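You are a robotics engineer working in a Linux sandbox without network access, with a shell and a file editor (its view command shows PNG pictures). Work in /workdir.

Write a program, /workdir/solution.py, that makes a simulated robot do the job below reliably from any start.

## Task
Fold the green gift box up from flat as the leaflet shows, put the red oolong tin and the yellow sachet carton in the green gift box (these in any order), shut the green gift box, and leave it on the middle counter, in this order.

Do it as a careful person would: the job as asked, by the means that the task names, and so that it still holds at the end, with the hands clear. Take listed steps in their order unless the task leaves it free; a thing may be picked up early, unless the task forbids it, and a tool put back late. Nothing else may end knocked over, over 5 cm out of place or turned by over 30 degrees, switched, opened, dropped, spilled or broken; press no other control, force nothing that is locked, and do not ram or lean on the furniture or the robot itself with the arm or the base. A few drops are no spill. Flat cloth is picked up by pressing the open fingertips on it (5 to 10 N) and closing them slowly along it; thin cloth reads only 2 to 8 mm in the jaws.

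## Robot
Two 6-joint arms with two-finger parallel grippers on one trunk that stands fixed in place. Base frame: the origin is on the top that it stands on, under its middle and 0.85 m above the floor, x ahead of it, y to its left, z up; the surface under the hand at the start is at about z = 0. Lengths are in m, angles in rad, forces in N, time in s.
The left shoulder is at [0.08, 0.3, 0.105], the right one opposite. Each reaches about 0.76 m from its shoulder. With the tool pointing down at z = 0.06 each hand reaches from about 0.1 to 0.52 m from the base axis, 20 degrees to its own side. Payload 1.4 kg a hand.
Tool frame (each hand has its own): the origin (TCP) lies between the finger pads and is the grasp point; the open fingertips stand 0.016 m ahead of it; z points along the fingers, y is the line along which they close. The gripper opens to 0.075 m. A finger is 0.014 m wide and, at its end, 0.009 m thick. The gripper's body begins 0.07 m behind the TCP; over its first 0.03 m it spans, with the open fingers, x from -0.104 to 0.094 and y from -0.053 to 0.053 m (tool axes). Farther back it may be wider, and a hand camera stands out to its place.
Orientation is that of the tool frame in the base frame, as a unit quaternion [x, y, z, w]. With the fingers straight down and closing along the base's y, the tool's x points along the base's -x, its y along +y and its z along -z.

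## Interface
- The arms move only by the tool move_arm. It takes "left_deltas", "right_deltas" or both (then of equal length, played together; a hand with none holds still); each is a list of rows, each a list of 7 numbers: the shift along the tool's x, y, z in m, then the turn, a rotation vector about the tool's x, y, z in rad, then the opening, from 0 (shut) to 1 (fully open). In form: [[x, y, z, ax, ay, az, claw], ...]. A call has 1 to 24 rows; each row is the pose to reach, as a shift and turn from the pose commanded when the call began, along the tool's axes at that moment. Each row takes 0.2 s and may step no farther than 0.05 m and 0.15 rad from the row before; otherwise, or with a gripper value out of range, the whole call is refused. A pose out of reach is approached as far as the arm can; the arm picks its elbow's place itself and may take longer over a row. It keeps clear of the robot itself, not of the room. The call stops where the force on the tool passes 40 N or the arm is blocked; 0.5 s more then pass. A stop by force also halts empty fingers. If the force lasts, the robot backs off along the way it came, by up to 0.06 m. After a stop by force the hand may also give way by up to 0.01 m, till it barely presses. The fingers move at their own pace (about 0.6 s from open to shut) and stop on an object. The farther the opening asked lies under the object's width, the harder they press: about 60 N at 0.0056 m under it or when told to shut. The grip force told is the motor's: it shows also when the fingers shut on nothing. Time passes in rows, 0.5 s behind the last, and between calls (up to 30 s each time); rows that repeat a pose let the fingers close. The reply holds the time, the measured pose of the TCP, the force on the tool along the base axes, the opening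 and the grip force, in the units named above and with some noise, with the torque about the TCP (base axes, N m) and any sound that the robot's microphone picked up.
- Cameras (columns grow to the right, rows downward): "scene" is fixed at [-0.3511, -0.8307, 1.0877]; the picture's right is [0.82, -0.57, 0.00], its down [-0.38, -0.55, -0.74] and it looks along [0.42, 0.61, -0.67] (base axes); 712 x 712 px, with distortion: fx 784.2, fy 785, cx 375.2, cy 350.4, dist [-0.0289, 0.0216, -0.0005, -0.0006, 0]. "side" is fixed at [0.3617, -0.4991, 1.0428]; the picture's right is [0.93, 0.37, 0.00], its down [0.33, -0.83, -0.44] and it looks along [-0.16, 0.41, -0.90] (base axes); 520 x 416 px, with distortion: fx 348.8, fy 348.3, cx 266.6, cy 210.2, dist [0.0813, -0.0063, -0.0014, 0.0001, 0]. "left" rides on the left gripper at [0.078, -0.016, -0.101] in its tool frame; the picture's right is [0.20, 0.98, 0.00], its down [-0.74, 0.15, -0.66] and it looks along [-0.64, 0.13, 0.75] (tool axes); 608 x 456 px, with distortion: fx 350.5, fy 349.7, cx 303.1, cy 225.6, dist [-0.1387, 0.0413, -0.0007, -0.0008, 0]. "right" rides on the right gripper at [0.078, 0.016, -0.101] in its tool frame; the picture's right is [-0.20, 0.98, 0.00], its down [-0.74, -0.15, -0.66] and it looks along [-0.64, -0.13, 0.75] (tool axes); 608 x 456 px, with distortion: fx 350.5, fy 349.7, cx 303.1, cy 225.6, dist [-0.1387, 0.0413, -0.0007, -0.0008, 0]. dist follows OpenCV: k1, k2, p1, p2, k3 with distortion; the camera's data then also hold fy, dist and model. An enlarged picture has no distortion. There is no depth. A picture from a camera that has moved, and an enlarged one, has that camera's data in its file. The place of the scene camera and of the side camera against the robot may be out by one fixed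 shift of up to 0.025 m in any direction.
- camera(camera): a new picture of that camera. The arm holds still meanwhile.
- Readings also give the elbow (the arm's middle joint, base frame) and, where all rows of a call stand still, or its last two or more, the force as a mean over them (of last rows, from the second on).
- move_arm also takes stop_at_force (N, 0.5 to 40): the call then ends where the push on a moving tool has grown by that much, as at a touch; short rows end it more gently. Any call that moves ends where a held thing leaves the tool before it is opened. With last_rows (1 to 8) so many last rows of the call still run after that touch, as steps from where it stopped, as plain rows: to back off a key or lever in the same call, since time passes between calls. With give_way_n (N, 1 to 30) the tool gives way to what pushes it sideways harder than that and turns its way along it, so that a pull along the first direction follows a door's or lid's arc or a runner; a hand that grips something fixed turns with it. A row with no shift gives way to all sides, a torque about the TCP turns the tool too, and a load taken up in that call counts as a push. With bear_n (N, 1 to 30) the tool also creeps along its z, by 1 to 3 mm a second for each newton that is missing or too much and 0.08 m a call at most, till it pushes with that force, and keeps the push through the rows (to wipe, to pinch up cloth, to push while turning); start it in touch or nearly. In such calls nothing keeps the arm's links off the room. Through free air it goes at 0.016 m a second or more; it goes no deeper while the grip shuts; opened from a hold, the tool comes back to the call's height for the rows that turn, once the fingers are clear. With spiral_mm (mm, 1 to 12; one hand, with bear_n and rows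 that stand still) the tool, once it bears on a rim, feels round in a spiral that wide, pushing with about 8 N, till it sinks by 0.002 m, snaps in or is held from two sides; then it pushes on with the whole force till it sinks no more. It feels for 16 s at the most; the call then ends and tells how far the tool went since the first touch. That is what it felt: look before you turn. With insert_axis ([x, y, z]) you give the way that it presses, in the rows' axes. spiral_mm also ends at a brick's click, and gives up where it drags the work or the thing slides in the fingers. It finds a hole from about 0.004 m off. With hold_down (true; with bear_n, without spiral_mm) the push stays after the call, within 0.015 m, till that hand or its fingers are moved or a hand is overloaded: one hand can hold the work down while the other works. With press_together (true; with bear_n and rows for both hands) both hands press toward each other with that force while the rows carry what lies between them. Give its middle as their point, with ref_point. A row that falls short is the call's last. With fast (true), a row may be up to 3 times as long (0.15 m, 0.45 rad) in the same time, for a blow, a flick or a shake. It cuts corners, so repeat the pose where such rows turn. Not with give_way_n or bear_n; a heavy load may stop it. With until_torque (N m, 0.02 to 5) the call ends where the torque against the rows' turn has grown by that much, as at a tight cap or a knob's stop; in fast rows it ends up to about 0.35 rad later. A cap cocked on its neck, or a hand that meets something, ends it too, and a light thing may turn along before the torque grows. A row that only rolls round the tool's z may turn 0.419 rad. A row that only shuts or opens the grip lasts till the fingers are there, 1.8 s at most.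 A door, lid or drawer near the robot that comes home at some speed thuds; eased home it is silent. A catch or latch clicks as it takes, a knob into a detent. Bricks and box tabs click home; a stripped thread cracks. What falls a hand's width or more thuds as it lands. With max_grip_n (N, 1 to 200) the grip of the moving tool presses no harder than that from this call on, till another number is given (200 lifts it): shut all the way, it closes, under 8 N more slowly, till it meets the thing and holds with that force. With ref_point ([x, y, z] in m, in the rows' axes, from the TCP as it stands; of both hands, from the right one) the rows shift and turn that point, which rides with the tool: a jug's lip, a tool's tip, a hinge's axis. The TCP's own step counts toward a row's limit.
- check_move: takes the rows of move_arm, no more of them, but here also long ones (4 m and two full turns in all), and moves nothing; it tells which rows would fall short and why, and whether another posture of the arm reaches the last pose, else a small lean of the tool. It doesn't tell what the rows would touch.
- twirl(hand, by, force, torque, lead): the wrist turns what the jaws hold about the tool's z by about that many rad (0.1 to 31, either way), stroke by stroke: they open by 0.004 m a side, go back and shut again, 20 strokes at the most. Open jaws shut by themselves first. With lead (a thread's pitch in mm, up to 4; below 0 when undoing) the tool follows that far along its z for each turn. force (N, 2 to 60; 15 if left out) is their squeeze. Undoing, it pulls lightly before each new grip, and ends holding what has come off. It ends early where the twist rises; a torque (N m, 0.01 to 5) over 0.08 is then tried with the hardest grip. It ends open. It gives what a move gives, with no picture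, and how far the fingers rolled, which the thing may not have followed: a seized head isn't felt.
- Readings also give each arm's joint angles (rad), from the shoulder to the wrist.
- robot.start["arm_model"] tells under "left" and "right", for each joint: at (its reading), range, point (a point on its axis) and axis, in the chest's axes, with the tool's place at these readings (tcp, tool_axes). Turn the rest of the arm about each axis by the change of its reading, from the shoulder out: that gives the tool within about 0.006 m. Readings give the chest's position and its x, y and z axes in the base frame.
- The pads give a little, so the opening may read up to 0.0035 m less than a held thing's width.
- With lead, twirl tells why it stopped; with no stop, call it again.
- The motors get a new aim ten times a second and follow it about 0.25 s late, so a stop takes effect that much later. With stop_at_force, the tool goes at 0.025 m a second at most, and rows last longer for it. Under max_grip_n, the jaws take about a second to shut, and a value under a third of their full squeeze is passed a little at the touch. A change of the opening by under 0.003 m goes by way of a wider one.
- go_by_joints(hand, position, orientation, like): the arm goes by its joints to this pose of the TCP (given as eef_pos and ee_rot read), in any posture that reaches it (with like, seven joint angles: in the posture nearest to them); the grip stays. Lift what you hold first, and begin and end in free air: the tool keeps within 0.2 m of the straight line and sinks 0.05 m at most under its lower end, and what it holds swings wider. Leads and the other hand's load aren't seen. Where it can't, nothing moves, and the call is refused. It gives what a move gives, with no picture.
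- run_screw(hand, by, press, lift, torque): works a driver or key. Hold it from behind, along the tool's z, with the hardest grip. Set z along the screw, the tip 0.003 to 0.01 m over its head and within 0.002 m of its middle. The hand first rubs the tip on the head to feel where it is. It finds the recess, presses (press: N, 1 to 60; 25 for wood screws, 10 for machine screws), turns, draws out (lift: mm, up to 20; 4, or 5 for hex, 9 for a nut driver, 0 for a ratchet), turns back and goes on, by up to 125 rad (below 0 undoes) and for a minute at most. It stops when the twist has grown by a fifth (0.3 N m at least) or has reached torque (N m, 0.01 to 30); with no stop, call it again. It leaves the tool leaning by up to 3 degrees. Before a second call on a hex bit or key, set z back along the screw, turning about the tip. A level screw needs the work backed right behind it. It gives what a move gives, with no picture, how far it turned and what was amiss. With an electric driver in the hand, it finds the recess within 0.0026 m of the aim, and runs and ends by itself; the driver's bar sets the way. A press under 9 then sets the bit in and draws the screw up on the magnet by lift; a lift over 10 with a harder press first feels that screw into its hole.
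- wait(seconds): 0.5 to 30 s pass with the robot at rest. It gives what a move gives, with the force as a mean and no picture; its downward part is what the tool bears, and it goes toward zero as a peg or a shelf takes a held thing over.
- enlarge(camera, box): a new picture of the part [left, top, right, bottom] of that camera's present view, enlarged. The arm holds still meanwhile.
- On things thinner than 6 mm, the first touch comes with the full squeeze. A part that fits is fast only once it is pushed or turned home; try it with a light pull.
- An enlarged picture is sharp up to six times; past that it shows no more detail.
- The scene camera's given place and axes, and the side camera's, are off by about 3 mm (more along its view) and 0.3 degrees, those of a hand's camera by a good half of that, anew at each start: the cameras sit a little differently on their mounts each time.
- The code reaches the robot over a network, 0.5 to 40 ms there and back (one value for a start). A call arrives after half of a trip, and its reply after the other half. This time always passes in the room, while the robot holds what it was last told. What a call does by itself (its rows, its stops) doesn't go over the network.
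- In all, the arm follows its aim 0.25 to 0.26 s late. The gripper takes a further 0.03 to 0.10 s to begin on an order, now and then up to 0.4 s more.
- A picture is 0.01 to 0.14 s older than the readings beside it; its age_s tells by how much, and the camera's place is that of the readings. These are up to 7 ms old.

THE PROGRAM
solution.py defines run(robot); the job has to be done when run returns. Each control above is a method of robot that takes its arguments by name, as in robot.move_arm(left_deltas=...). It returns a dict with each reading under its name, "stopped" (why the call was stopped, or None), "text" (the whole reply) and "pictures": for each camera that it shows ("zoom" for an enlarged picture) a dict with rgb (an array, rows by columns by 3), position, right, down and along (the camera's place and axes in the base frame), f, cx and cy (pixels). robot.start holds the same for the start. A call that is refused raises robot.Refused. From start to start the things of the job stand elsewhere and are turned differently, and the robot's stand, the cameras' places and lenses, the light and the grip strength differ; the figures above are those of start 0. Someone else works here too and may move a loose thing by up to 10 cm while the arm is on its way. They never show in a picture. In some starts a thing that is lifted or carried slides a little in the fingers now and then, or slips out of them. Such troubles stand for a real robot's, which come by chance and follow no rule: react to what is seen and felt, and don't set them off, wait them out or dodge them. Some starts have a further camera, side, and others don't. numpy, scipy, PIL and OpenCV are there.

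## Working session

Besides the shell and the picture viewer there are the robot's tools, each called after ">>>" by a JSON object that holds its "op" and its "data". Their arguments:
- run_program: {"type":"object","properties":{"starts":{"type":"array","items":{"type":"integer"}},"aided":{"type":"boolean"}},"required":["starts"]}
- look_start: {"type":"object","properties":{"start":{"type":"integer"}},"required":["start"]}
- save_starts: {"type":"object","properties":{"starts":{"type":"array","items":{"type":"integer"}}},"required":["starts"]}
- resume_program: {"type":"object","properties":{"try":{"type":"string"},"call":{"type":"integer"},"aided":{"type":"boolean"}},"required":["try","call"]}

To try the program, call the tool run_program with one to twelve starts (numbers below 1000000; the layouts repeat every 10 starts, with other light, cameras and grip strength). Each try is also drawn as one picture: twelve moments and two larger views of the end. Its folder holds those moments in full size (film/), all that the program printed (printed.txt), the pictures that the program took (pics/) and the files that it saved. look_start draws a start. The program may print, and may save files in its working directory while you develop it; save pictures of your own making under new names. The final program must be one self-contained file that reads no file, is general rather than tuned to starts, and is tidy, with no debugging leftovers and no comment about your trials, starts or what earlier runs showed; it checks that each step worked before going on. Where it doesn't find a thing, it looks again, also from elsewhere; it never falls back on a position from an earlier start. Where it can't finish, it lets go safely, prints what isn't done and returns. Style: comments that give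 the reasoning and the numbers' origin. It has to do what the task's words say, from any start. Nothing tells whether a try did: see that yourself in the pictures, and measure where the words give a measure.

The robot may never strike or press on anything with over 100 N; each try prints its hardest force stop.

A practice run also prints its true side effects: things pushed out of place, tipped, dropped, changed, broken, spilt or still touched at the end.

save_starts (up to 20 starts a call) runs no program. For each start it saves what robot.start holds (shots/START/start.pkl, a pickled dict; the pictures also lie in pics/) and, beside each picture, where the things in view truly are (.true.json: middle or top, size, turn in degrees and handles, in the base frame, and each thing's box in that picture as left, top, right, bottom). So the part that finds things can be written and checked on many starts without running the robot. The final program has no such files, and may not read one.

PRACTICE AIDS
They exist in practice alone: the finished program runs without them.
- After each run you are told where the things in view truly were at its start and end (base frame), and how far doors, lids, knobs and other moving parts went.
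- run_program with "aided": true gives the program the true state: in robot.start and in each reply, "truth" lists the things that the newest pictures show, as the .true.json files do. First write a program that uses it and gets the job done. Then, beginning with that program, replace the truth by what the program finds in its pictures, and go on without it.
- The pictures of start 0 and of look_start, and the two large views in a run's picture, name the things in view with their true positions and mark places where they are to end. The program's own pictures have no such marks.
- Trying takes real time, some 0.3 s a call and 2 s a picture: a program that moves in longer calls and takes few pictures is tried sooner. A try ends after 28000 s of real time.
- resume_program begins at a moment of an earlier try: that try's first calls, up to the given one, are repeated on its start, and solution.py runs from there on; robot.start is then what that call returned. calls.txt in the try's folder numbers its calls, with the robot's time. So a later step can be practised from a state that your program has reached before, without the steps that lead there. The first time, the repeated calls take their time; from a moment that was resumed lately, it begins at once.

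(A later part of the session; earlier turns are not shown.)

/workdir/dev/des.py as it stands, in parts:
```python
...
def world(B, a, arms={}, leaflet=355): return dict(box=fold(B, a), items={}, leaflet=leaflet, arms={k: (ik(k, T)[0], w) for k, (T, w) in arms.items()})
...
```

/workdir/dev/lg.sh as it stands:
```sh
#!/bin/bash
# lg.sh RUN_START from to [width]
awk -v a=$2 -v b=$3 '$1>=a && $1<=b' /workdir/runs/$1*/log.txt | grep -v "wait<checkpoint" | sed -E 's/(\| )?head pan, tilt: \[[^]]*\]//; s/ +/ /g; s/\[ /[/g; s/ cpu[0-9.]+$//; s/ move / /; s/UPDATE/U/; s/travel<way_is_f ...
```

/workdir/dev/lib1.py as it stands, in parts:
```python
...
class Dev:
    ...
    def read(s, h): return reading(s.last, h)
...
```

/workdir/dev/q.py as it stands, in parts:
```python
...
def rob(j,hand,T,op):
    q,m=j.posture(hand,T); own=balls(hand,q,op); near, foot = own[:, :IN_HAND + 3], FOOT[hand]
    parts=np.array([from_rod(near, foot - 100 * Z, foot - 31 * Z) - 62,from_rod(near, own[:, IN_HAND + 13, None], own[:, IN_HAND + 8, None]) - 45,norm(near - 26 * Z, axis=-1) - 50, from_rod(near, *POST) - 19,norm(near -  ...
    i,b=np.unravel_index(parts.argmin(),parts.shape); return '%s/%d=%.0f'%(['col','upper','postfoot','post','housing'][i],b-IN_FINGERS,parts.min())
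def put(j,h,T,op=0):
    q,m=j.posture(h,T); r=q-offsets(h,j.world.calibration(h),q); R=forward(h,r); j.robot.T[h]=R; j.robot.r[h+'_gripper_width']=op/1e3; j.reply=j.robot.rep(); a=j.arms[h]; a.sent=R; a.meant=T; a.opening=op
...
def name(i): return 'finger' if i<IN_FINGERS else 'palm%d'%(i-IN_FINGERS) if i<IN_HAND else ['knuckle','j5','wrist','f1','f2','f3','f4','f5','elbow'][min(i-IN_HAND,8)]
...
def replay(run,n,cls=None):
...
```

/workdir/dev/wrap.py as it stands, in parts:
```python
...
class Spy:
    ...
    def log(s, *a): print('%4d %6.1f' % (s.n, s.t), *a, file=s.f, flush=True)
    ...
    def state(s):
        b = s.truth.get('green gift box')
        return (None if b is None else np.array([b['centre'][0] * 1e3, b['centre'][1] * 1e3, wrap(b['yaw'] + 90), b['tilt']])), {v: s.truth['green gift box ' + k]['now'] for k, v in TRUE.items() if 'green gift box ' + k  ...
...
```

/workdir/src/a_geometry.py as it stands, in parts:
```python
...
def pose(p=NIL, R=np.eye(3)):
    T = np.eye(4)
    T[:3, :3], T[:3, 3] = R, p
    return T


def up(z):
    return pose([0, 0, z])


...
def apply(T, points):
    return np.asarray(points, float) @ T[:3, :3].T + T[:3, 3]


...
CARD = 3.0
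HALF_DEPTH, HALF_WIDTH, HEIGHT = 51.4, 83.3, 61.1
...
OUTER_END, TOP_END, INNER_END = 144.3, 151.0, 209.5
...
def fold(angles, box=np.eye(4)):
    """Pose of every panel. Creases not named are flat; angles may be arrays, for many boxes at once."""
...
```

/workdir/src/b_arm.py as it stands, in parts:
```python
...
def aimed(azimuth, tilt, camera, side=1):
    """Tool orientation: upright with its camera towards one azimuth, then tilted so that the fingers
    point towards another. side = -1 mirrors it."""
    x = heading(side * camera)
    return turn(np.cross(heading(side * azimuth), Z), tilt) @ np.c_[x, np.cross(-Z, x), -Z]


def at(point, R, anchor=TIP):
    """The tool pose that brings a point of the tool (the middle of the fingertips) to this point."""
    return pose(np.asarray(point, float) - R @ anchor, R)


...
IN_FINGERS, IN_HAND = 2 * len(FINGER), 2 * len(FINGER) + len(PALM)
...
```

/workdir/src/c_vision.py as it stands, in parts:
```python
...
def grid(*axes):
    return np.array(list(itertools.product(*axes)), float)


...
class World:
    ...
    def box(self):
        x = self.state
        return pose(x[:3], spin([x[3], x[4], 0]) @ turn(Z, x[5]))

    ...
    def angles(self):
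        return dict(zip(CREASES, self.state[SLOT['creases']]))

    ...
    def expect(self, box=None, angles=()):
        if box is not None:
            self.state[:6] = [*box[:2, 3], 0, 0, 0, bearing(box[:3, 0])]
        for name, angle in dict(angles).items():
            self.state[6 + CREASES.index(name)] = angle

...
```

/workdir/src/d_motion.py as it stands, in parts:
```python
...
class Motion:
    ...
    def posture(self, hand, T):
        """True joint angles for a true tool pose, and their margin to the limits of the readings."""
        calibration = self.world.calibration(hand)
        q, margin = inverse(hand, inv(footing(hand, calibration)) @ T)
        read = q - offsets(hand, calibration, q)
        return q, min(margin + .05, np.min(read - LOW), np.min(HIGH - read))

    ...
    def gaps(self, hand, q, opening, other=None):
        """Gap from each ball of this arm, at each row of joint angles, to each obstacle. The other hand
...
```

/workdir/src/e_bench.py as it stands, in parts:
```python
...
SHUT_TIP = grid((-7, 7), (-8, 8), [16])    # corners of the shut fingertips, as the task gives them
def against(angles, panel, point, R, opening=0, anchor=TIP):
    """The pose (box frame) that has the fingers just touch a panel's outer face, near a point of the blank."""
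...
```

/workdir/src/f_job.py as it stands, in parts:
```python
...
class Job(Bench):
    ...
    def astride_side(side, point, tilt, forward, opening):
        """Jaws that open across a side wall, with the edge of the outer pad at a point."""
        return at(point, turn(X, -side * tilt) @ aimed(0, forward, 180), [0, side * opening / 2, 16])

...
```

```bash
cd /workdir; cat src/c_vision.py | grep -v '^\s*$' | cut -c1-180 | sed -n 330,420p; cat dev/errs.py dev/see.py dev/bench.py | cut -c1-250; ls runs/085_start108 | head -30; for s in 100 101 102 103 104 105 106 107 108 109; do python3 dev/errs.py 085_start$s | tail -3 | cut -c1-300; done
```

```text
        if self.agreement < GOOD_FIT:    # a poor fit must not spoil the calibration
            self.state[22:], self.covariance[22:, 22:] = start[22:], covariance[22:, 22:]
            self.covariance[:22, 22:], self.covariance[22:, :22] = 0, 0
    def find_blank(self, views):
        """Searches the counter in front of the robot for the flat blank."""
        for view in views:
            self.prepare(view)
        local = outlines(fold({}))[0]
        options = grid(range(0, 321, 40), range(-200, 281, 40), range(-180, 180, 20))
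        shapes = carry(flats(options)[:, None, None], local)
        merit = sum(view.overlap(shapes, view.weight) for view in views)
        steps = [[12, 12, 6], [4, 4, 2]]
        self.place(views, steps, max(options[np.argsort(-merit)[:4]], key=lambda start: self.place(views, steps, start)))
        self.forget([50, 50, .05, .03, .03, 20], np.full(16, .2))
        self.fit(views, self.state.copy(), (20, 12, 7, 4, 3, 2, 2))
    def calibrate(self, view):
        """Takes in a hand camera's picture of the blank while that lies still."""
        state, covariance = self.state.copy(), self.covariance
        self.prepare(view)
        wobble = self.aim(view)
        self.prepare(view, wobble)
        fit = self.fit([view], state, (12, 8, 5, 3, 2, 2), [wobble])
        if fit.agreement < GOOD_FIT or fit.found < 50:
            self.state, self.covariance = state, covariance
            return False
        return True
    def beyond_blank(self, view):
        """A light copy of a view that holds only where it is green, and where not, apart from blank and robot."""
        self.prepare(view)
        blank = cv2.dilate(next(view.draw(outlines(fold(self.angles, self.box)))), np.ones((5, 5)))
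        known, green = 1 - np.maximum(view.shrunk(view.hidden), blank), view.shrunk(view.colour['box'])
        light = copy.copy(view)
        light.colour, light.chroma, light.hidden = [known * green, known * (1 - green)], None, None
        return light
    def find_leaflet(self, views):
        """The leaning plane on which the green pictures seen from several places coincide."""
        spots, best = grid(range(-400, 601, 6), range(15, 230, 6)), (0, None)
        for view in views:
            view.pose = self.camera(view, self.state)
        for foot in range(280, 560, 4):
            points = np.c_[foot + LEAFLET_LEAN * spots[:, 1], spots]
            green, plain = np.array([[view.sample(part, (view.pixels(points) - 1) / CELL) for part in view.colour]
                                     for view in views]).sum(0)
            votes = green * (green - 1 - plain) / (green + plain + 1)
            if np.maximum(votes, 0).sum() > best[0]:
                ys = spots[(votes > .3), 0]
                best = np.maximum(votes, 0).sum(), (foot, *np.percentile(ys, [1, 99]) + [-40, 40]) if len(ys) > 20 else None
        self.leaflet = best[1]
    def find_item(self, views, name, near=None, height=0):
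        """Pose of the tin or the carton on the counter (or, near a point, that much above it), or None."""
        half = ITEMS[name] / 2
        corners = grid((-1, 1), (-1, 1), (-1, 1)) * half
        faces = corners[[[1, 3, 7, 5], [0, 1, 3, 2], [4, 5, 7, 6], [0, 1, 5, 4], [2, 3, 7, 6]]]
        weights, blobs = [], []
        for view in views:
            view.pose = self.camera(view, self.state)
            view.mask_robot()
            weights.append(view.evidence(name))
            weights[-1] *= np.where(weights[-1] < 0, .4, 1)    # print and glare break up its colour
            spots = cv2.morphologyEx(np.uint8(weights[-1] > .3), cv2.MORPH_OPEN, np.ones((2, 2)))
            _, _, stats, middles = cv2.connectedComponentsWithStats(spots)
            for area, ray in zip(stats[1:, 4], view.rays(middles[1:] * CELL + 1)):
                point = view.pose[:3, 3] + ray * (height + 12 - view.pose[2, 3]) / min(ray[2], -.01)
                within = -50 < point[0] < 550 and abs(point[1]) < 620 if near is None else norm((point - near)[:2]) < 60
                if within:
                    blobs.append((area * (CELL * view.scale(point)) ** 2, *point[:2]))
        if not blobs or max(blobs)[0] < 150:
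            return None
        def merit(options):
            shapes = carry(flats(options, height + half[2])[:, None, None], faces)
            return sum(view.overlap(shapes, weight) for view, weight in zip(views, weights))
        options = grid(range(-30, 31, 10), range(-30, 31, 10), range(0, 180, 20)) + [*max(blobs)[1:], 0]
        best = climb(merit, options[np.argmax(merit(options))], [[4, 4, 6], [1.5, 1.5, 2]])
        return flats(best[None], height + half[2])[0] if merit(best[None])[0] > 600 else None
# compact list of looks: only the wrong parts
import sys,re,glob
for d in sorted(glob.glob('/workdir/runs/'+sys.argv[1]+'*')):
    a,b=(int(sys.argv[2]),int(sys.argv[3])) if len(sys.argv)>3 else (0,9999); out=[]; base=None
    for l in open(d+'/log.txt'):
        p=l.split()
        if len(p)<3 or not p[0].isdigit() or not a<=int(p[0])<=b: continue
        if p[2]=='======': out.append('\n%s %s:'%(p[0],' '.join(p[3:-2])))
        elif p[2] in('TROUBLE','GIVEUP'): out.append('<<%s %s>>'%(p[0],' '.join(p[3:])[:110].rsplit(' ',1)[0]))
        elif p[2]=='MEET': out.append(' '.join(p[2:6]))
        elif p[2].startswith('UPDATE'):
            m=re.search(r'err \[(.*?)\]',l); e=[float(x) for x in m.group(1).split()] if m else [0,0,0]; base=base or e
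            bad=re.findall(r'(\w+) (-?\d+)\((-?\d+)!\)',l); d3=[x-y for x,y in zip(e,base)]
            out.append('%s~%s'%(p[0],p[4][1:])+('' if max(map(abs,d3))<3.5 else '[%.0f,%.0f,%.0f]'%tuple(d3))+''.join(re.findall(r'TILT\d+',l))+''.join(',%s%s/%s'%x for x in bad))
        elif 'heard' in l or 'click' in l: out.append('click@'+p[0])
    print(d[14:],' '.join(out))
# see.py run call [run call ...] : rerun a look with the present code and paint it
exec(open('/workdir/dev/off.py').read())
ims=[]
for run,n in zip(sys.argv[1::2],sys.argv[2::2]):
    L=looks(run,int(n))[0]; W=world_of(L['before']); vs=[unraw(r) for r in L['views']]; W.update(vs,*L['a'],anew=L['k'].get('anew',False))
    print(run,n,L['a'],'fit %.2f'%W.agreement,wrong(W,L),'was',wrong(world_of(L['after']),L)); ims+=[paint(W,v) for v in vs[-3:]]
sheet(ims,3,520)
# bench.py RUN... : replays all looks of runs in sequence with the present code; prints wrong creases
exec(open('/workdir/dev/off.py').read())
cv2.setNumThreads(1)
def one(run):
    ns=sorted(int(f.split('_')[-2]) for f in glob.glob('/workdir/runs/%s/lk_*_date.pkl'%run)); W=None; out=[]; nb=0; no=0; ag=[]; c0=time.process_time(); prev=None; tot=0
    for n in ns:
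        for L in looks(run,n):
            B=world_of(L['before'])
            if W is None: W=world_of(L['before'])
            else:
                ch=abs(B.state-prev)>1e-6; W.state[ch]=B.state[ch]
                for k,v in B.__dict__.items():
                    if k in('items','leaflet','locked'): W.__dict__[k]=v
            prev=L['after']['state'].copy()
            W.update([unraw(r) for r in L['views']],*L['a'],anew=L['k'].get('anew',not L['k'] and run<'085')); ag.append(W.agreement)
            def bad(X):
                w=wrong(X,L,7); return {k:v for k,v in w.items() if not any(short(c)==k for c in X.locked)}
            w=bad(W); nb+=len(w); no+=len(bad(world_of(L['after']))); tot+=1
            if w or W.agreement<.6: out.append('%d~%02.0f%s'%(n,100*W.agreement,''.join(',%s%d/%d'%(k,*v) for k,v in w.items())))
    return '%s looks %d wrong %d (was %d) fit p10 %.2f med %.2f cpu %.0f\n  '%(run,tot,nb,no,np.percentile(ag,10),np.median(ag),time.process_time()-c0)+' '.join(out)[:int(os.environ.get('W',600))]
if __name__=='__main__':
    import multiprocessing as mp
    runs=[os.path.basename(d) for a in sys.argv[1:] for d in sorted(glob.glob('/workdir/runs/'+a+'*'))]
    with mp.Pool(2) as p:
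        for s in p.imap(one,runs): print(s,flush=True)
calls.txt
ck.txt
ck_106.pkl
ck_136.pkl
ck_161.pkl
ck_176.pkl
ck_192.pkl
ck_211.pkl
ck_239.pkl
ck_285.pkl
ck_312.pkl
ck_325.pkl
ck_355.pkl
ck_36.pkl
ck_385.pkl
ck_427.pkl
ck_461.pkl
ck_490.pkl
ck_510.pkl
ck_55.pkl
ck_67.pkl
ck_92.pkl
film
film.png
lk_0_flet.pkl
lk_0_lank.pkl
lk_105_date.pkl
lk_10_rate.pkl
lk_113_date.pkl
lk_121_date.pkl
437 roll_side 1: 441~.76,tL49/25,iL135/78 <<444 stopped in row 6 (left hand): the force on the tool passed its limit at 46 N (the readings are from after the>> 458~.92,beL39/85,tL52/18,iL35/70 
461 roll_side 1: 465~.87,beL39/85,tL53/18,iL37/70 471~.86,beL39/85,tL52/18,iL37/70 475~.85,beL39/85,tL51/18,iL37/70 487~.90,beL39/85,tL48/20,iL44/70 
488 roll_side 1: <<488 no way on from roll_side 1>>
360 set_back_upright 1: <<360 there is no free way for the left hand>> 372~.91,tL36/21,iL-12/1 
375 set_back_upright 1: 379~.88,tL36/21,iL-12/1 385~.87,tL36/21,iL-12/1 <<385 there is no free way for the left hand>> 397~.92,tL36/21,iL-11/1 
400 set_back_upright 1: 404~.86,tL36/21,iL-12/1 410~.87[0,4,0],tL36/21,iL-12/1 <<410 there is no free way for the left hand>>
325 set_back_upright 1: 329~.88 335~.86 <<335 there is no free way for the left hand>> 347~.91,tL33/24 
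350 set_back_upright 1: 354~.86,tL33/24 360~.86,tL32/24 <<360 there is no free way for the left hand>> 372~.90,tL33/24,iL-7/1 
375 set_back_upright 1: 379~.86,tL33/24 385~.87,tL33/24 <<385 there is no free way for the left hand>>
483 roll_side 1: 487~.82,beL69/85,tL28/19,iL61/70 499~.87,beL69/84 
500 set_back_upright 1: 504~.89,beL69/84 511~.90,beL69/85 
512 roll_side 1: <<512 no way on from roll_side 1>>
327 set_back_upright 1: 331~.89,tL31/21 337~.90,tL31/21 <<337 there is no free way for the left hand>> 349~.94,tL31/21,iL-7/1 
352 set_back_upright 1: 356~.88,tL31/21 362~.90,tL31/21 <<362 there is no free way for the left hand>> 374~.93,tL31/21,iL-7/1 
377 set_back_upright 1: 381~.88,tL31/21,iL-7/1 387~.90,tL31/21,iL-7/1 <<387 there is no free way for the left hand>>
327 raise_side 1: 331~.93 344~.92TILT1,tL32/22,iL-7/1 
345 set_back_upright 1: <<345 there is no free way for the left hand>> 357~.92,tL31/22 
360 set_back_upright 1: 364~.89,tL31/22,iL-7/1 370~.92,tL32/22,iL-8/1 <<370 there is no free way for the left hand>>
560 fold_wing -1: 566~.92 572~.92 576~.91 588~.92 
589 shut_lid: 592~.91 597~.93 601~.86 613~.88 618~.91 622~.91 
623 None:
344 set_back_upright 1: 348~.89TILT1,tL35/25 354~.89TILT1,tL34/25 <<354 there is no free way for the left hand>> 366~.90TILT1,tL34/25 
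369 set_back_upright 1: 373~.88TILT1,tL34/25 379~.89TILT1,tL35/25 <<379 there is no free way for the left hand>> 391~.90TILT1,tL35/25 
394 set_back_upright 1: 398~.87TILT1,tL35/25 404~.89TILT1,tL35/25 <<404 there is no free way for the left hand>>
461 roll_side 1: 466~.31[13,-5,-5]TILT13,feL101/-3,wL-19/2,oL15/0,tL9/43,iL25/11,iR15/1 468~.32[13,-6,-4]TILT13,feL101/-3,wL-19/2,oL14/0,tL5/43,iL29/11,iR15/1 481~.67,feL101/-3,oL20/1,tL105/72,iL115/10,iR15/1 485~.65,feL101/-3,oL21/1,tL102/71,iL111/10,iR14/1 489~.65,feL101/-3,oL20/1,tL108/71,iL112/1
490 raise_side 1: <<492 stopped in row 14 (left hand): the force on the tool passed its limit at 42 N (the readings are from after>> 507~.84,tL-1/71,iL91/10,iR12/1 
510 fold_ear 1 front: 514~.80,tL-4/71,iL85/10,iR12/1 520~.79,tL-4/71,iL85/10,iR13/1 524~.83,tL-4/71,iL85/10,iR13/1 <<527 stopped in row 12 (left hand): the force on the tool passed its limit at 44 N (the readings are from after>>
451 roll_side 1: 455~.92TILT1,tL39/17,iL47/69 467~.91,tL29/18,iL58/70 471~.91,tL40/18,iL48/70 
472 roll_side 1: 476~.92,tL40/18,iL47/70 488~.93,tL43/19,iL47/70 
489 roll_side 1: <<489 no way on from roll_side 1>>
```

```bash
cd /workdir; python3 - <<'E'
import re,glob
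for d in sorted(glob.glob('/workdir/runs/085*')):
    out=[];step='';last=None
    for l in open(d+'/log.txt'):
        p=l.split()
        if len(p)<3 or not p[0].isdigit(): continue
        if p[2]=='======': step=p[3]
        if p[2]=='TROUBLE': out.append('<T%s>'%p[0])
        if p[2].startswith('UPDATE'):
            bad=[x for x in re.findall(r'(\w+) (-?\d+)\((-?\d+)!\)',l) if x[0][0] not in 'ti' or x[0]=='tuck']
            key=tuple(x[0] for x in bad)
            if key!=last and bad: out.append('%s:%s'%(p[0],step[:8])+''.join(',%s%s/%s'%x for x in bad))
            last=key
    print(d[-3:],' '.join(out)[:700])
E
python3 dev/see.py 085_start108 210 085_start108 324
```

```text
100 <T346> <T444> 458:roll_sid,beL39/85
101 <T112> 255:fold_bac,F66/79 <T360> <T385> <T410>
102 <T310> <T335> <T360> <T385>
103 292:fold_ear,beL84/74 310:raise_si,beL75/84 <T365>
104 <T312> <T337> <T362> <T387>
105 <T152> 222:fold_bac,F59/79 <T231> <T345> <T370>
106 191:fold_bac,lid9/-0 337:roll_sid,feL81/89
107 <T329> <T354> <T379> <T404>
108 <T195> 208:fold_bac,F70/83,feL27/-6 238:fold_bac,feL27/-6 342:raise_si,feL104/-4,oL13/3 348:raise_si,feL104/-4,oL14/3,oR-1/8 354:raise_si,feL104/-4 360:raise_si,feL104/-4,oL15/0,oR-1/7 <T368> 382:raise_si,feL101/-4 412:raise_si,feL101/-3,oL13/0 426:raise_si,feL101/-3,wL-19/1,oL17/0 446:raise_si,lid-12/-0,feL101/-3,wL-19/2,oL35/3,wR11/-0,oR1/10 448:raise_si,feL101/-3,wL-19/2,oL35/3,oR1/10 452:raise_si,tuck42/51,feL101/-3,beL48/84,wL-19/2,oL35/0,oR1/10 454:raise_si,feL101/-3,wL-19/2,oL35/0,oR1/10 466:roll_sid,feL101/-3,wL-19/2,oL15/0 481:roll_sid,feL101/-3,oL20/1 <T492> <T527>
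109 <T381> 395:roll_sid,F66/81,feL27/80 402:roll_sid,feL27/80 <T405>Traceback (most recent call last):
  File "/workdir/dev/see.py", line 5, in <module>
    L=looks(run,int(n))[0]; W=world_of(L['before']); vs=[unraw(r) for r in L['views']]; W.update(vs,*L['a'],anew=L['k'].get('anew',False))
      ~~~~~^^^^^^^^^^^^
  File "<string>", line 19, in looks
FileNotFoundError: [Errno 2] No such file or directory: '/workdir/runs/085_start108/lk_210_date.pkl'
```

View /tmp/m.png

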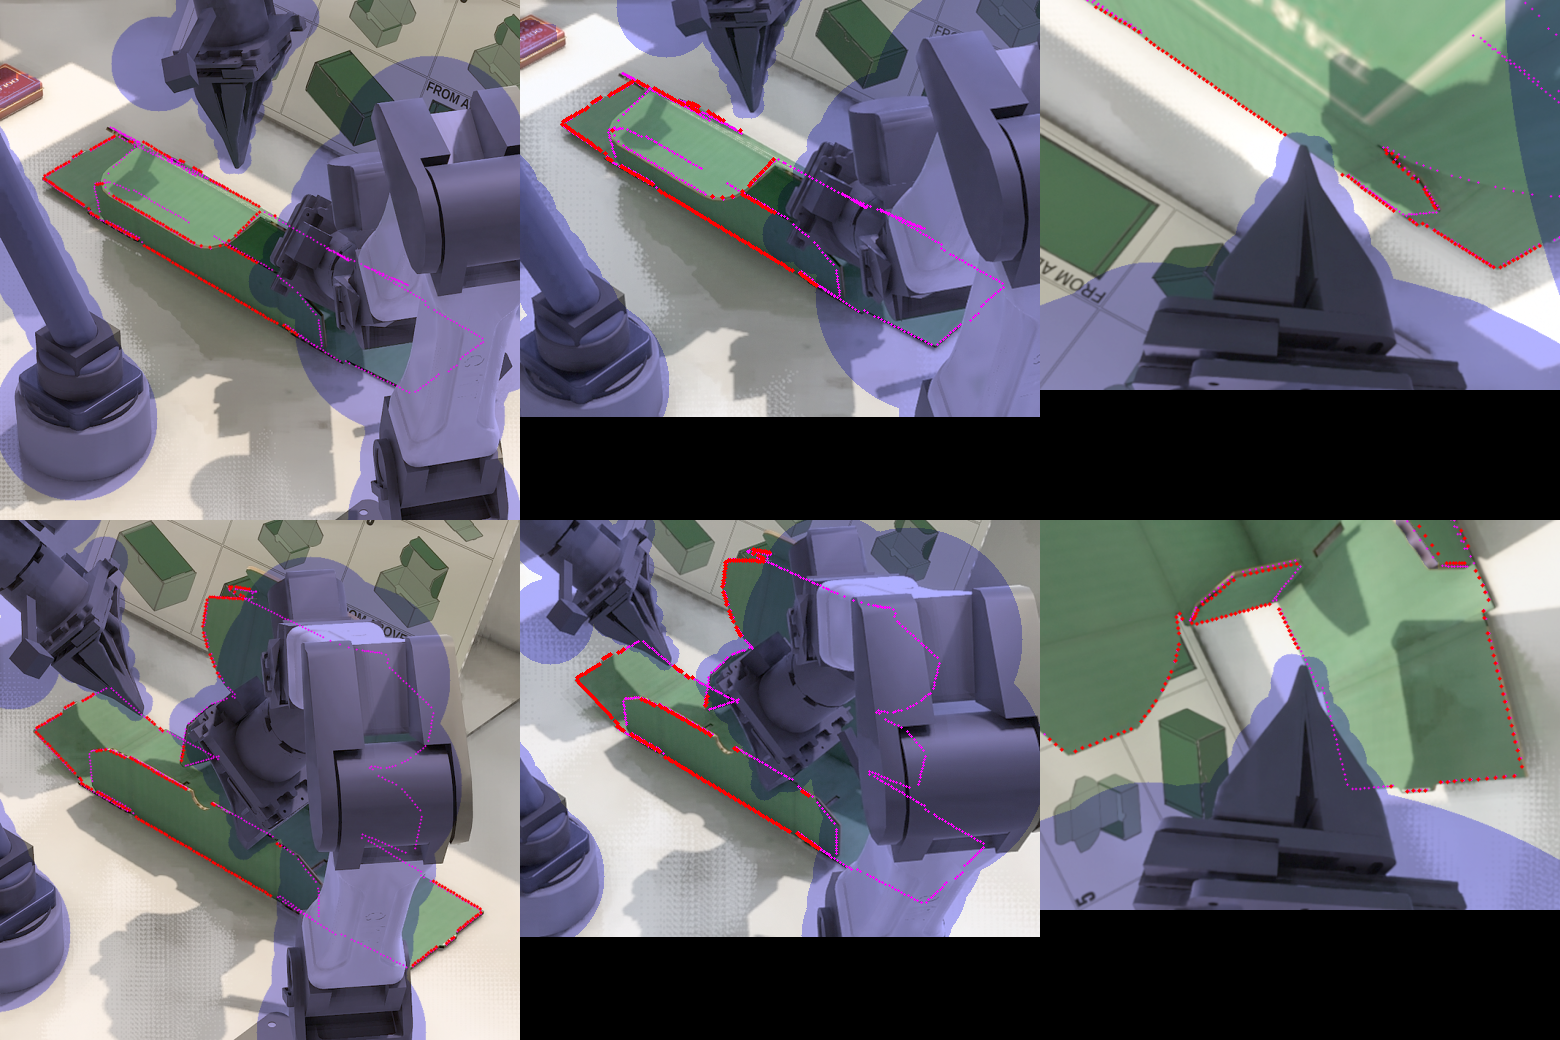

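```bash
cd /workdir; python3 dev/see.py 085_start108 208 085_start108 324 | cut -c1-400; dev/lg.sh 085_start108 203 211 250
```

```text
085_start108 208 ({'front': (0, np.float64(127.58830014331367)), 'back': (0, 95), 'lid': (np.float64(-42.15450184948123), 95), 'tuck': (0, 95), 'front earL': (np.float64(-51.443556049149684), 95), 'back earL': (np.float64(-45.120823416095156), 95), 'wingL': (np.float64(-44.302736686228734), 95), 'outerL': (np.float64(-45.85381367509394), 95), 'topL': (np.float64(-44.92303878194914), 95), 'innerL':
085_start108 324 ({'front earL': (np.float64(16.54934613704119), 120)},) fit 0.82 {'feL': (104, -4), 'iR': (9, 1)} was {'feL': (104, -4), 'iR': (9, 1)}
 203 361.3 face<recover<recover l11 F[0 0 0] w0.0 g44 {box165,47,-22 B44}
 204 366.1 face<recover<recover r15 F[0 4 2] w55.0 g0 
 208 366.1 U[scsileri] fit 0.73 n0 box [172.6 49.3 -22.3] err [8.6 2.3 -0.3] F 70(83!) B 41 tuck 52 feL 27(-6!) tL -5(0) iL 5(0) feR 2(-6) wR -4(0)
 209 372.7 travel<park<recover<recover l12 F[-3 -1 -1] w0.0 g45 {B39}
 210 377.6 travel<park<recover<recover r15 F[-10 5 5] w55.4 g2 
 211 378.6 ====== fold_back cpu 50
```

View /tmp/m.png

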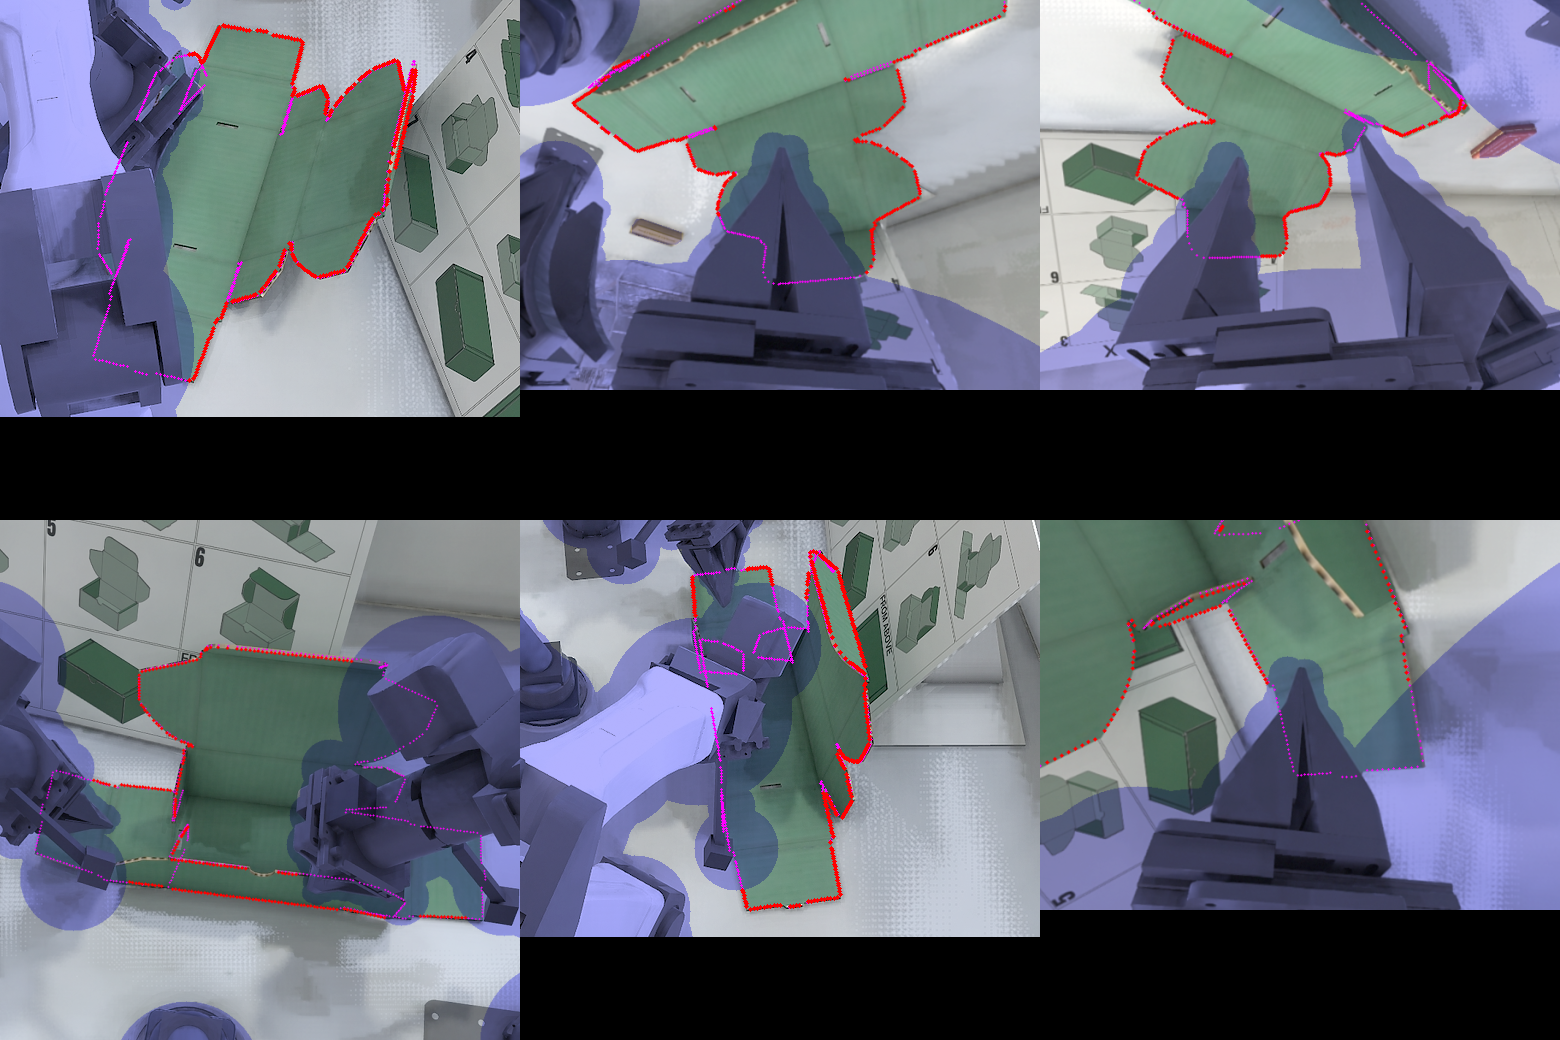

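```bash
cd /workdir; free -m | head -2; cat > /tmp/a2.py <<'E'
exec(open('/workdir/dev/q.py').read())
def scen(run):
    n=[int(l.split()[0]) for l in open('/workdir/runs/%s/log.txt'%run) if '====== set_back' in l][0]
    return replay(run,n)
J=[scen('085_start101'),scen('085_start107')]
# layout 8 variant
j=scen('085_start104'); j.world.leaflet=(355,-100,330); j.world.state[0]=221
T=j.arms['right'].meant; put(j,'right',pose([-25,0,0])@T,2); J.append(j)
res=[]
for panel,pt in (('wingL',(150,88)),('wingL',(170,100)),('lid',(150,55)),('wingL',(130,85))):
  for az,tilt,cam in grid(range(230,331,12),(15,28,40,52,64),range(60,301,20)):
    R=aimed(az,tilt,cam); worst=(99,'')
    for j in J[::-1]:
        a=j.world.angles; B=j.box()
        for back,off in ((74,[14,20,12]),(74,[6,0,0]),(95,[0,0,0])):
            ang={**a,'back':back}; T=B@pose(off)@against(ang,panel,pt,R); j.world.expect(angles={'back':back})
            q,m=j.posture('left',T)
            if m<.1: worst=(-99,'reach'); break
            g=j.gaps('left',q,0)
            for k,v in g.items():
                if k in('lid','wingL') : v=v[:,IN_FINGERS:] if off[0]<10 else v+5
                worst=min(worst,(v.min(),k))
        j.world.expect(angles=a)
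        if worst[0]<-5: break
    res.append((worst[0],worst[1],panel,pt,az,tilt,cam))
res.sort(key=lambda r:-r[0])
for r in res[:25]: print('%.0f'%r[0],*r[1:])
E
time python3 /tmp/a2.py
```

```text
               total        used        free      shared  buff/cache   available
Mem:            3987         350        3526          13         344        3636
28 wingL wingL (170, 100) 290.0 40.0 120.0
27 wingL wingL (170, 100) 326.0 40.0 220.0
27 wingL wingL (170, 100) 302.0 40.0 140.0
27 wingL wingL (170, 100) 314.0 40.0 200.0
27 wingL wingL (170, 100) 326.0 28.0 220.0
27 wingL wingL (170, 100) 326.0 40.0 200.0
26 wingL wingL (170, 100) 302.0 40.0 160.0
25 innerL wingL (170, 100) 314.0 40.0 220.0
25 innerL wingL (170, 100) 302.0 52.0 120.0
25 wingL wingL (170, 100) 314.0 28.0 200.0
24 tuck wingL (170, 100) 302.0 40.0 120.0
24 leaflet wingL (170, 100) 314.0 28.0 220.0
24 wingL wingL (170, 100) 290.0 40.0 140.0
24 tuck wingL (170, 100) 326.0 28.0 200.0
24 tuck wingL (170, 100) 302.0 28.0 140.0
24 innerL wingL (170, 100) 290.0 52.0 100.0
24 innerL wingL (170, 100) 314.0 40.0 180.0
23 tuck wingL (170, 100) 314.0 40.0 140.0
23 innerL wingL (170, 100) 290.0 52.0 120.0
23 innerL wingL (170, 100) 278.0 52.0 100.0
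22 wingL wingL (170, 100) 314.0 52.0 140.0
22 leaflet wingL (170, 100) 302.0 40.0 180.0
22 innerL wingL (170, 100) 302.0 52.0 140.0
22 innerL wingL (170, 100) 314.0 52.0 220.0
22 innerL wingL (170, 100) 278.0 52.0 120.0
real	1m13.637s
user	1m13.268s
sys	0m0.240s
```

```bash
cd /workdir; cat > /tmp/a3.py <<'E'
exec(open('/workdir/dev/q.py').read())
def scen(run,what):
    n=[int(l.split()[0]) for l in open('/workdir/runs/%s/log.txt'%run) if '====== '+what in l][0]
    return replay(run,n)
j=scen('085_start100','roll_side 1'); B=j.box(); side=1
def astride(tilt,opening,depth,u=-4,fw=33,outer=90):
    point=apply(fold({'outerL':outer})['outerL'],[u,OUTER_END-depth,0]); return j.astride_side(side,point,tilt,fw,opening)
j.world.expect(angles={'outerL':90,'topL':85,'innerL':80,'front earL':89,'back earL':89,'back':88})
for tilt,op,d,u,fw in ((0,22,34,-4,33),(0,12,34,-4,33),(0,26,46,-4,33),(0,26,46,2,33),(0,26,46,6,33),(0,10,52,2,33),(0,26,46,2,28),(0,26,46,2,24),(0,60,50,2,33),(0,60,38,-4,33)):
    T=B@astride(tilt,op,d,u,fw); q,m=j.posture('left',T); g=j.gaps('left',q,op)
    print((tilt,op,d,u,fw),'m%.0f'%np.degrees(m),{k:(round(v.min()),name(v.argmin())) for k,v in g.items() if v.min()<25 and k[-1]!='L'}, 'low %.1f'%apply(T,SHUT_TIP)[:,2].min())
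print()
j.world.expect(angles={'outerL':52,'topL':55,'innerL':56})
for tilt,op,d,u,fw,o in ((38,62,10,0,30,52),(45,55,14,0,30,52),(45,55,14,0,30,90),(38,62,10,0,33,90)):
    j.world.expect(angles={'outerL':o})
    T=B@astride(tilt,op,d,u,fw,o); q,m=j.posture('left',T); g=j.gaps('left',q,op)
    print((tilt,op,d,u,fw,o),'m%.0f'%np.degrees(m),{k:(round(v.min()),name(v.argmin())) for k,v in g.items() if v.min()<25})
print()
j=scen('085_start108','fold_back'); B=j.box(); print(j.world.state[[0,1,5]],j.world.leaflet)
for jj,nm in ((j,'108'),(scen('085_start106','fold_back'),'106')):
  B=jj.box(); start=jj.world.angles['back']
  for ang in (42,):
    z=np.array([-np.sin(np.radians(ang)),np.cos(np.radians(ang)),0]); x=np.array([-z[1],z[0],0])
    grip=at([HALF_DEPTH+38,-98,CARD/2],np.c_[x,np.cross(z,x),z])
    for so in (0,30,55):
        T=B@fold({'back':start})['back']@grip@up(-so); print(nm,ang,so,rob(jj,'right',T,30),np.round(jj.posture('right',T)[0],2))
E
python3 /tmp/a3.py; dev/lg.sh 085_start101 105 125 250; dev/lg.sh 085_start105 145 153 250
```

```text
(0, 22, 34, -4, 33) m48 {'other arm': (1, 'j5'), 'floor': (21, 'finger'), 'front': (14, 'finger'), 'lid': (17, 'finger'), 'tuck': (10, 'palm0'), 'other hand': (12, 'j5')} low 24.7
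(0, 12, 34, -4, 33) m48 {'other arm': (5, 'j5'), 'floor': (21, 'finger'), 'front': (14, 'finger'), 'lid': (17, 'finger'), 'tuck': (10, 'palm0'), 'other hand': (16, 'j5')} low 24.7
(0, 26, 46, -4, 33) m50 {'other arm': (-9, 'j5'), 'floor': (10, 'finger'), 'front': (7, 'finger'), 'lid': (17, 'finger'), 'tuck': (12, 'j5'), 'counter': (13, 'finger'), 'other hand': (3, 'j5')} low 12.7
(0, 26, 46, 2, 33) m51 {'other arm': (-8, 'j5'), 'floor': (9, 'finger'), 'front': (12, 'finger'), 'lid': (11, 'finger'), 'tuck': (6, 'j5'), 'counter': (13, 'finger'), 'other hand': (4, 'j5')} low 12.7
(0, 26, 46, 6, 33) m51 {'other arm': (-8, 'j5'), 'floor': (9, 'finger'), 'front': (16, 'finger'), 'lid': (7, 'finger'), 'tuck': (2, 'j5'), 'counter': (13, 'finger'), 'other hand': (4, 'j5')} low 12.7
(0, 10, 52, 2, 33) m49 {'other arm': (-5, 'j5'), 'floor': (3, 'finger'), 'front': (10, 'finger'), 'lid': (11, 'finger'), 'tuck': (4, 'j5'), 'counter': (7, 'finger'), 'other hand': (8, 'j5')} low 6.7
(0, 26, 46, 2, 28) m48 {'other arm': (-6, 'j5'), 'floor': (10, 'finger'), 'front': (18, 'finger'), 'lid': (1, 'palm1'), 'tuck': (-10, 'j5'), 'counter': (14, 'finger'), 'other hand': (6, 'j5')} low 13.2
(0, 26, 46, 2, 24) m46 {'other arm': (-1, 'j5'), 'floor': (10, 'finger'), 'front': (23, 'finger'), 'lid': (-8, 'palm1'), 'tuck': (-21, 'j5'), 'counter': (14, 'finger'), 'other hand': (11, 'j5')} low 13.7
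(0, 60, 50, 2, 33) m51 {'other arm': (-23, 'j5'), 'floor': (6, 'finger'), 'front': (10, 'finger'), 'lid': (11, 'finger'), 'tuck': (6, 'j5'), 'counter': (9, 'finger'), 'other hand': (-12, 'j5')} low 8.7
(0, 60, 38, -4, 33) m47 {'other arm': (-14, 'j5'), 'floor': (18, 'finger'), 'front': (13, 'finger'), 'lid': (17, 'finger'), 'tuck': (13, 'palm0'), 'counter': (21, 'finger'), 'other hand': (-5, 'j5')} low 20.7

(38, 62, 10, 0, 30, 52) m23 {'wingL': (19, 'finger'), 'outerL': (0, 'finger'), 'topL': (2, 'finger'), 'innerL': (3, 'finger')}
(45, 55, 14, 0, 30, 52) m17 {'wingL': (18, 'finger'), 'outerL': (0, 'finger'), 'topL': (4, 'finger'), 'innerL': (3, 'finger')}
(45, 55, 14, 0, 30, 90) m22 {'front earL': (3, 'finger'), 'back earL': (6, 'finger'), 'wingL': (17, 'finger'), 'outerL': (0, 'finger'), 'topL': (11, 'finger'), 'innerL': (17, 'finger')}
(38, 62, 10, 0, 33, 90) m28 {'lid': (22, 'finger'), 'tuck': (13, 'finger'), 'front earL': (4, 'finger'), 'back earL': (8, 'finger'), 'wingL': (24, 'finger'), 'outerL': (0, 'finger'), 'topL': (8, 'finger'), 'innerL': (13, 'finger')}

[194.2  39.2 -30.3] (364, np.float64(-98.0), np.float64(318.0))
108 42 0 housing/22=1 [ 0.3 -0.2  2.7  0.1 -1.  -0. ]
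108 42 30 col/22=-10 [ 0.2 -0.3  2.6  0.4 -1.  -0.3]
108 42 55 col/22=-18 [ 0.1 -0.2  2.6  0.7 -1.1 -0.5]
106 42 0 housing/22=34 [ 0.2  0.1  2.5  0.3 -1.1 -0.2]
106 42 30 col/22=27 [ 0.1  0.1  2.4  0.7 -1.2 -0.5]
106 42 55 col/22=25 [ 0.   0.1  2.3  0.9 -1.1 -0.8]
 105 168.4 wait wait<lift_edge<lift_tuck 
 106 171.3 lift_edge<lift_tuck l12 F[0 0 -2] w0.1 g38 {tuck50}
 109 171.3 U[scsile] fit 0.83 n0 box [83.1 127.2 -5.8] err [-8.9 -2.8 0.2] tuck 52 oR -3(0)
 110 173.2 ====== raise_lid cpu 26
 111 174.9 withdraw<release<pinch_tuck<raise_lid r6 F[1 0 -3] w0.0 g37 
 112 178.0 MEET 7 1 27 [0.682, 0.408, 0.0, 1.536, 1.18, 1.59, -1.035] [1.333, 0.225, 0.0, 1.614, 0.874, 2.002, -0.396]
 112 178.0 travel<park<pinch_tuck<raise_lid r24 F[0 1 -3] w0.0 g38 right hand out of reach, approached as far as the arm can: row 4 (row 4: the arm would meet the other arm; short by 0.005 m and 0.017 rad) 
 112 178.0 TROUBLE right hand out of reach, approached as far as the arm can: row 4 (row 4: the arm would meet the other arm; short by 0.005 m and 0.017 rad) raise_lid:1668>pinch_tuck:1646>park:1296>travel:1233>move:1050>move_together:1069>send:1101
 113 178.7 MEET 7 1 27 [0.682, 0.408, 0.0, 1.536, 1.18, 1.588, -1.035] [1.333, 0.225, 0.0, 1.614, 0.888, 1.995, -0.393]
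 113 178.7 let_go<recover<recover l1 F[1 -2 -1] w0.1 g39 left hand out of reach, approached as far as the arm can: row 1 (row 1: the arm would meet the other arm; short by 0.005 m and 0.035 rad) 
 114 184.2 let_go<recover<recover r24 F[5 2 1] w0.0 g37 the right forearm leant on something, up to 10 N 
 115 188.5 MEET 2 1 5 [0.682, 0.407, 0.0, 1.534, 1.182, 1.587, -1.035] [0.878, 0.009, 0.0, 1.82, 1.005, 1.806, -0.14]
 115 188.5 let_go<recover<recover r24 F[-3 -5 -2] w0.0 g38 right hand out of reach, approached as far as the arm can: row 19 (row 19: the arm would meet the other arm; short by 0.003 m and 0.017 rad) 
 116 193.5 travel<park<let_go<recover<recover l22 F[4 0 1] w0.1 g39 
 117 194.2 go_b travel<park<let_go<recover<recover l0 F[5 1 2] w0.1 g39 
 118 197.1 travel<park<let_go<recover<recover r11 F[-8 1 -3] w0.0 g37 
 119 197.8 go_b travel<park<let_go<recover<recover r0 F[3 0 1] w0.0 g38 
 120 204.5 face<recover<recover r24 F[-5 -6 -3] w0.0 g37 
 121 205.6 face<recover<recover r3 F[-3 -7 -2] w0.0 g38 
 125 205.6 U[scsileri] fit 0.75 n0 box [84. 128.3 -5.9] err [-9. -2.7 0.1] tuck 53 feR -4(-0) tR -6(0) iR 5(-0)
 147 227.6 U[scsile] fit 0.67 n0 box [211.6 43.1 -27.9] err [-3.4 3.1 0.1] B 39 tuck 52
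 148 229.3 approach<lift_edge<lift_front l1 F[-2 3 -2] w0.0 g45 
 149 231.5 feel<lift_edge<lift_front l8 F[-2 -1 21] w0.0 g45 
 150 233.6 lift_edge<lift_front l8 F[-8 5 -1] w0.0 g45 
 151 234.6 lift_edge<lift_front l2 F[-7 8 -3] w0.0 g44 {F3}
 152 238.9 MEET 1 2 12 [1.182, -0.087, 0.0, 2.197, 1.129, 1.539, -0.902] [0.913, 0.241, 0.0, 2.042, 0.578, 1.175, 0.11]
 152 238.9 lift_edge<lift_front l22 F[-10 6 -2] w0.0 g45 left hand out of reach, approached as far as the arm can: row 19 (row 19: the arm would meet the other arm; short by 0.004 m and 0.0 rad) {box218,38,-29 F38}
 152 238.9 TROUBLE left hand out of reach, approached as far as the arm can: row 19 (row 19: the arm would meet the other arm; short by 0.004 m and 0.0 rad) lift_front:1706>lift_edge:1619>follow:1284>move:1050>move_together:1069>send:1101
 153 239.7 MEET 1 2 13 [1.182, -0.087, 0.0, 2.197, 1.129, 1.539, -0.902] [0.913, 0.241, 0.0, 2.042, 0.578, 1.175, 0.11]
 153 239.7 let_go<recover<recover l4 F[-6 7 -2] w0.0 g45 left hand out of reach, approached as far as the arm can: row 1 (row 1: the arm would meet the other arm; short by 0.029 m and 0.122 rad) 
```

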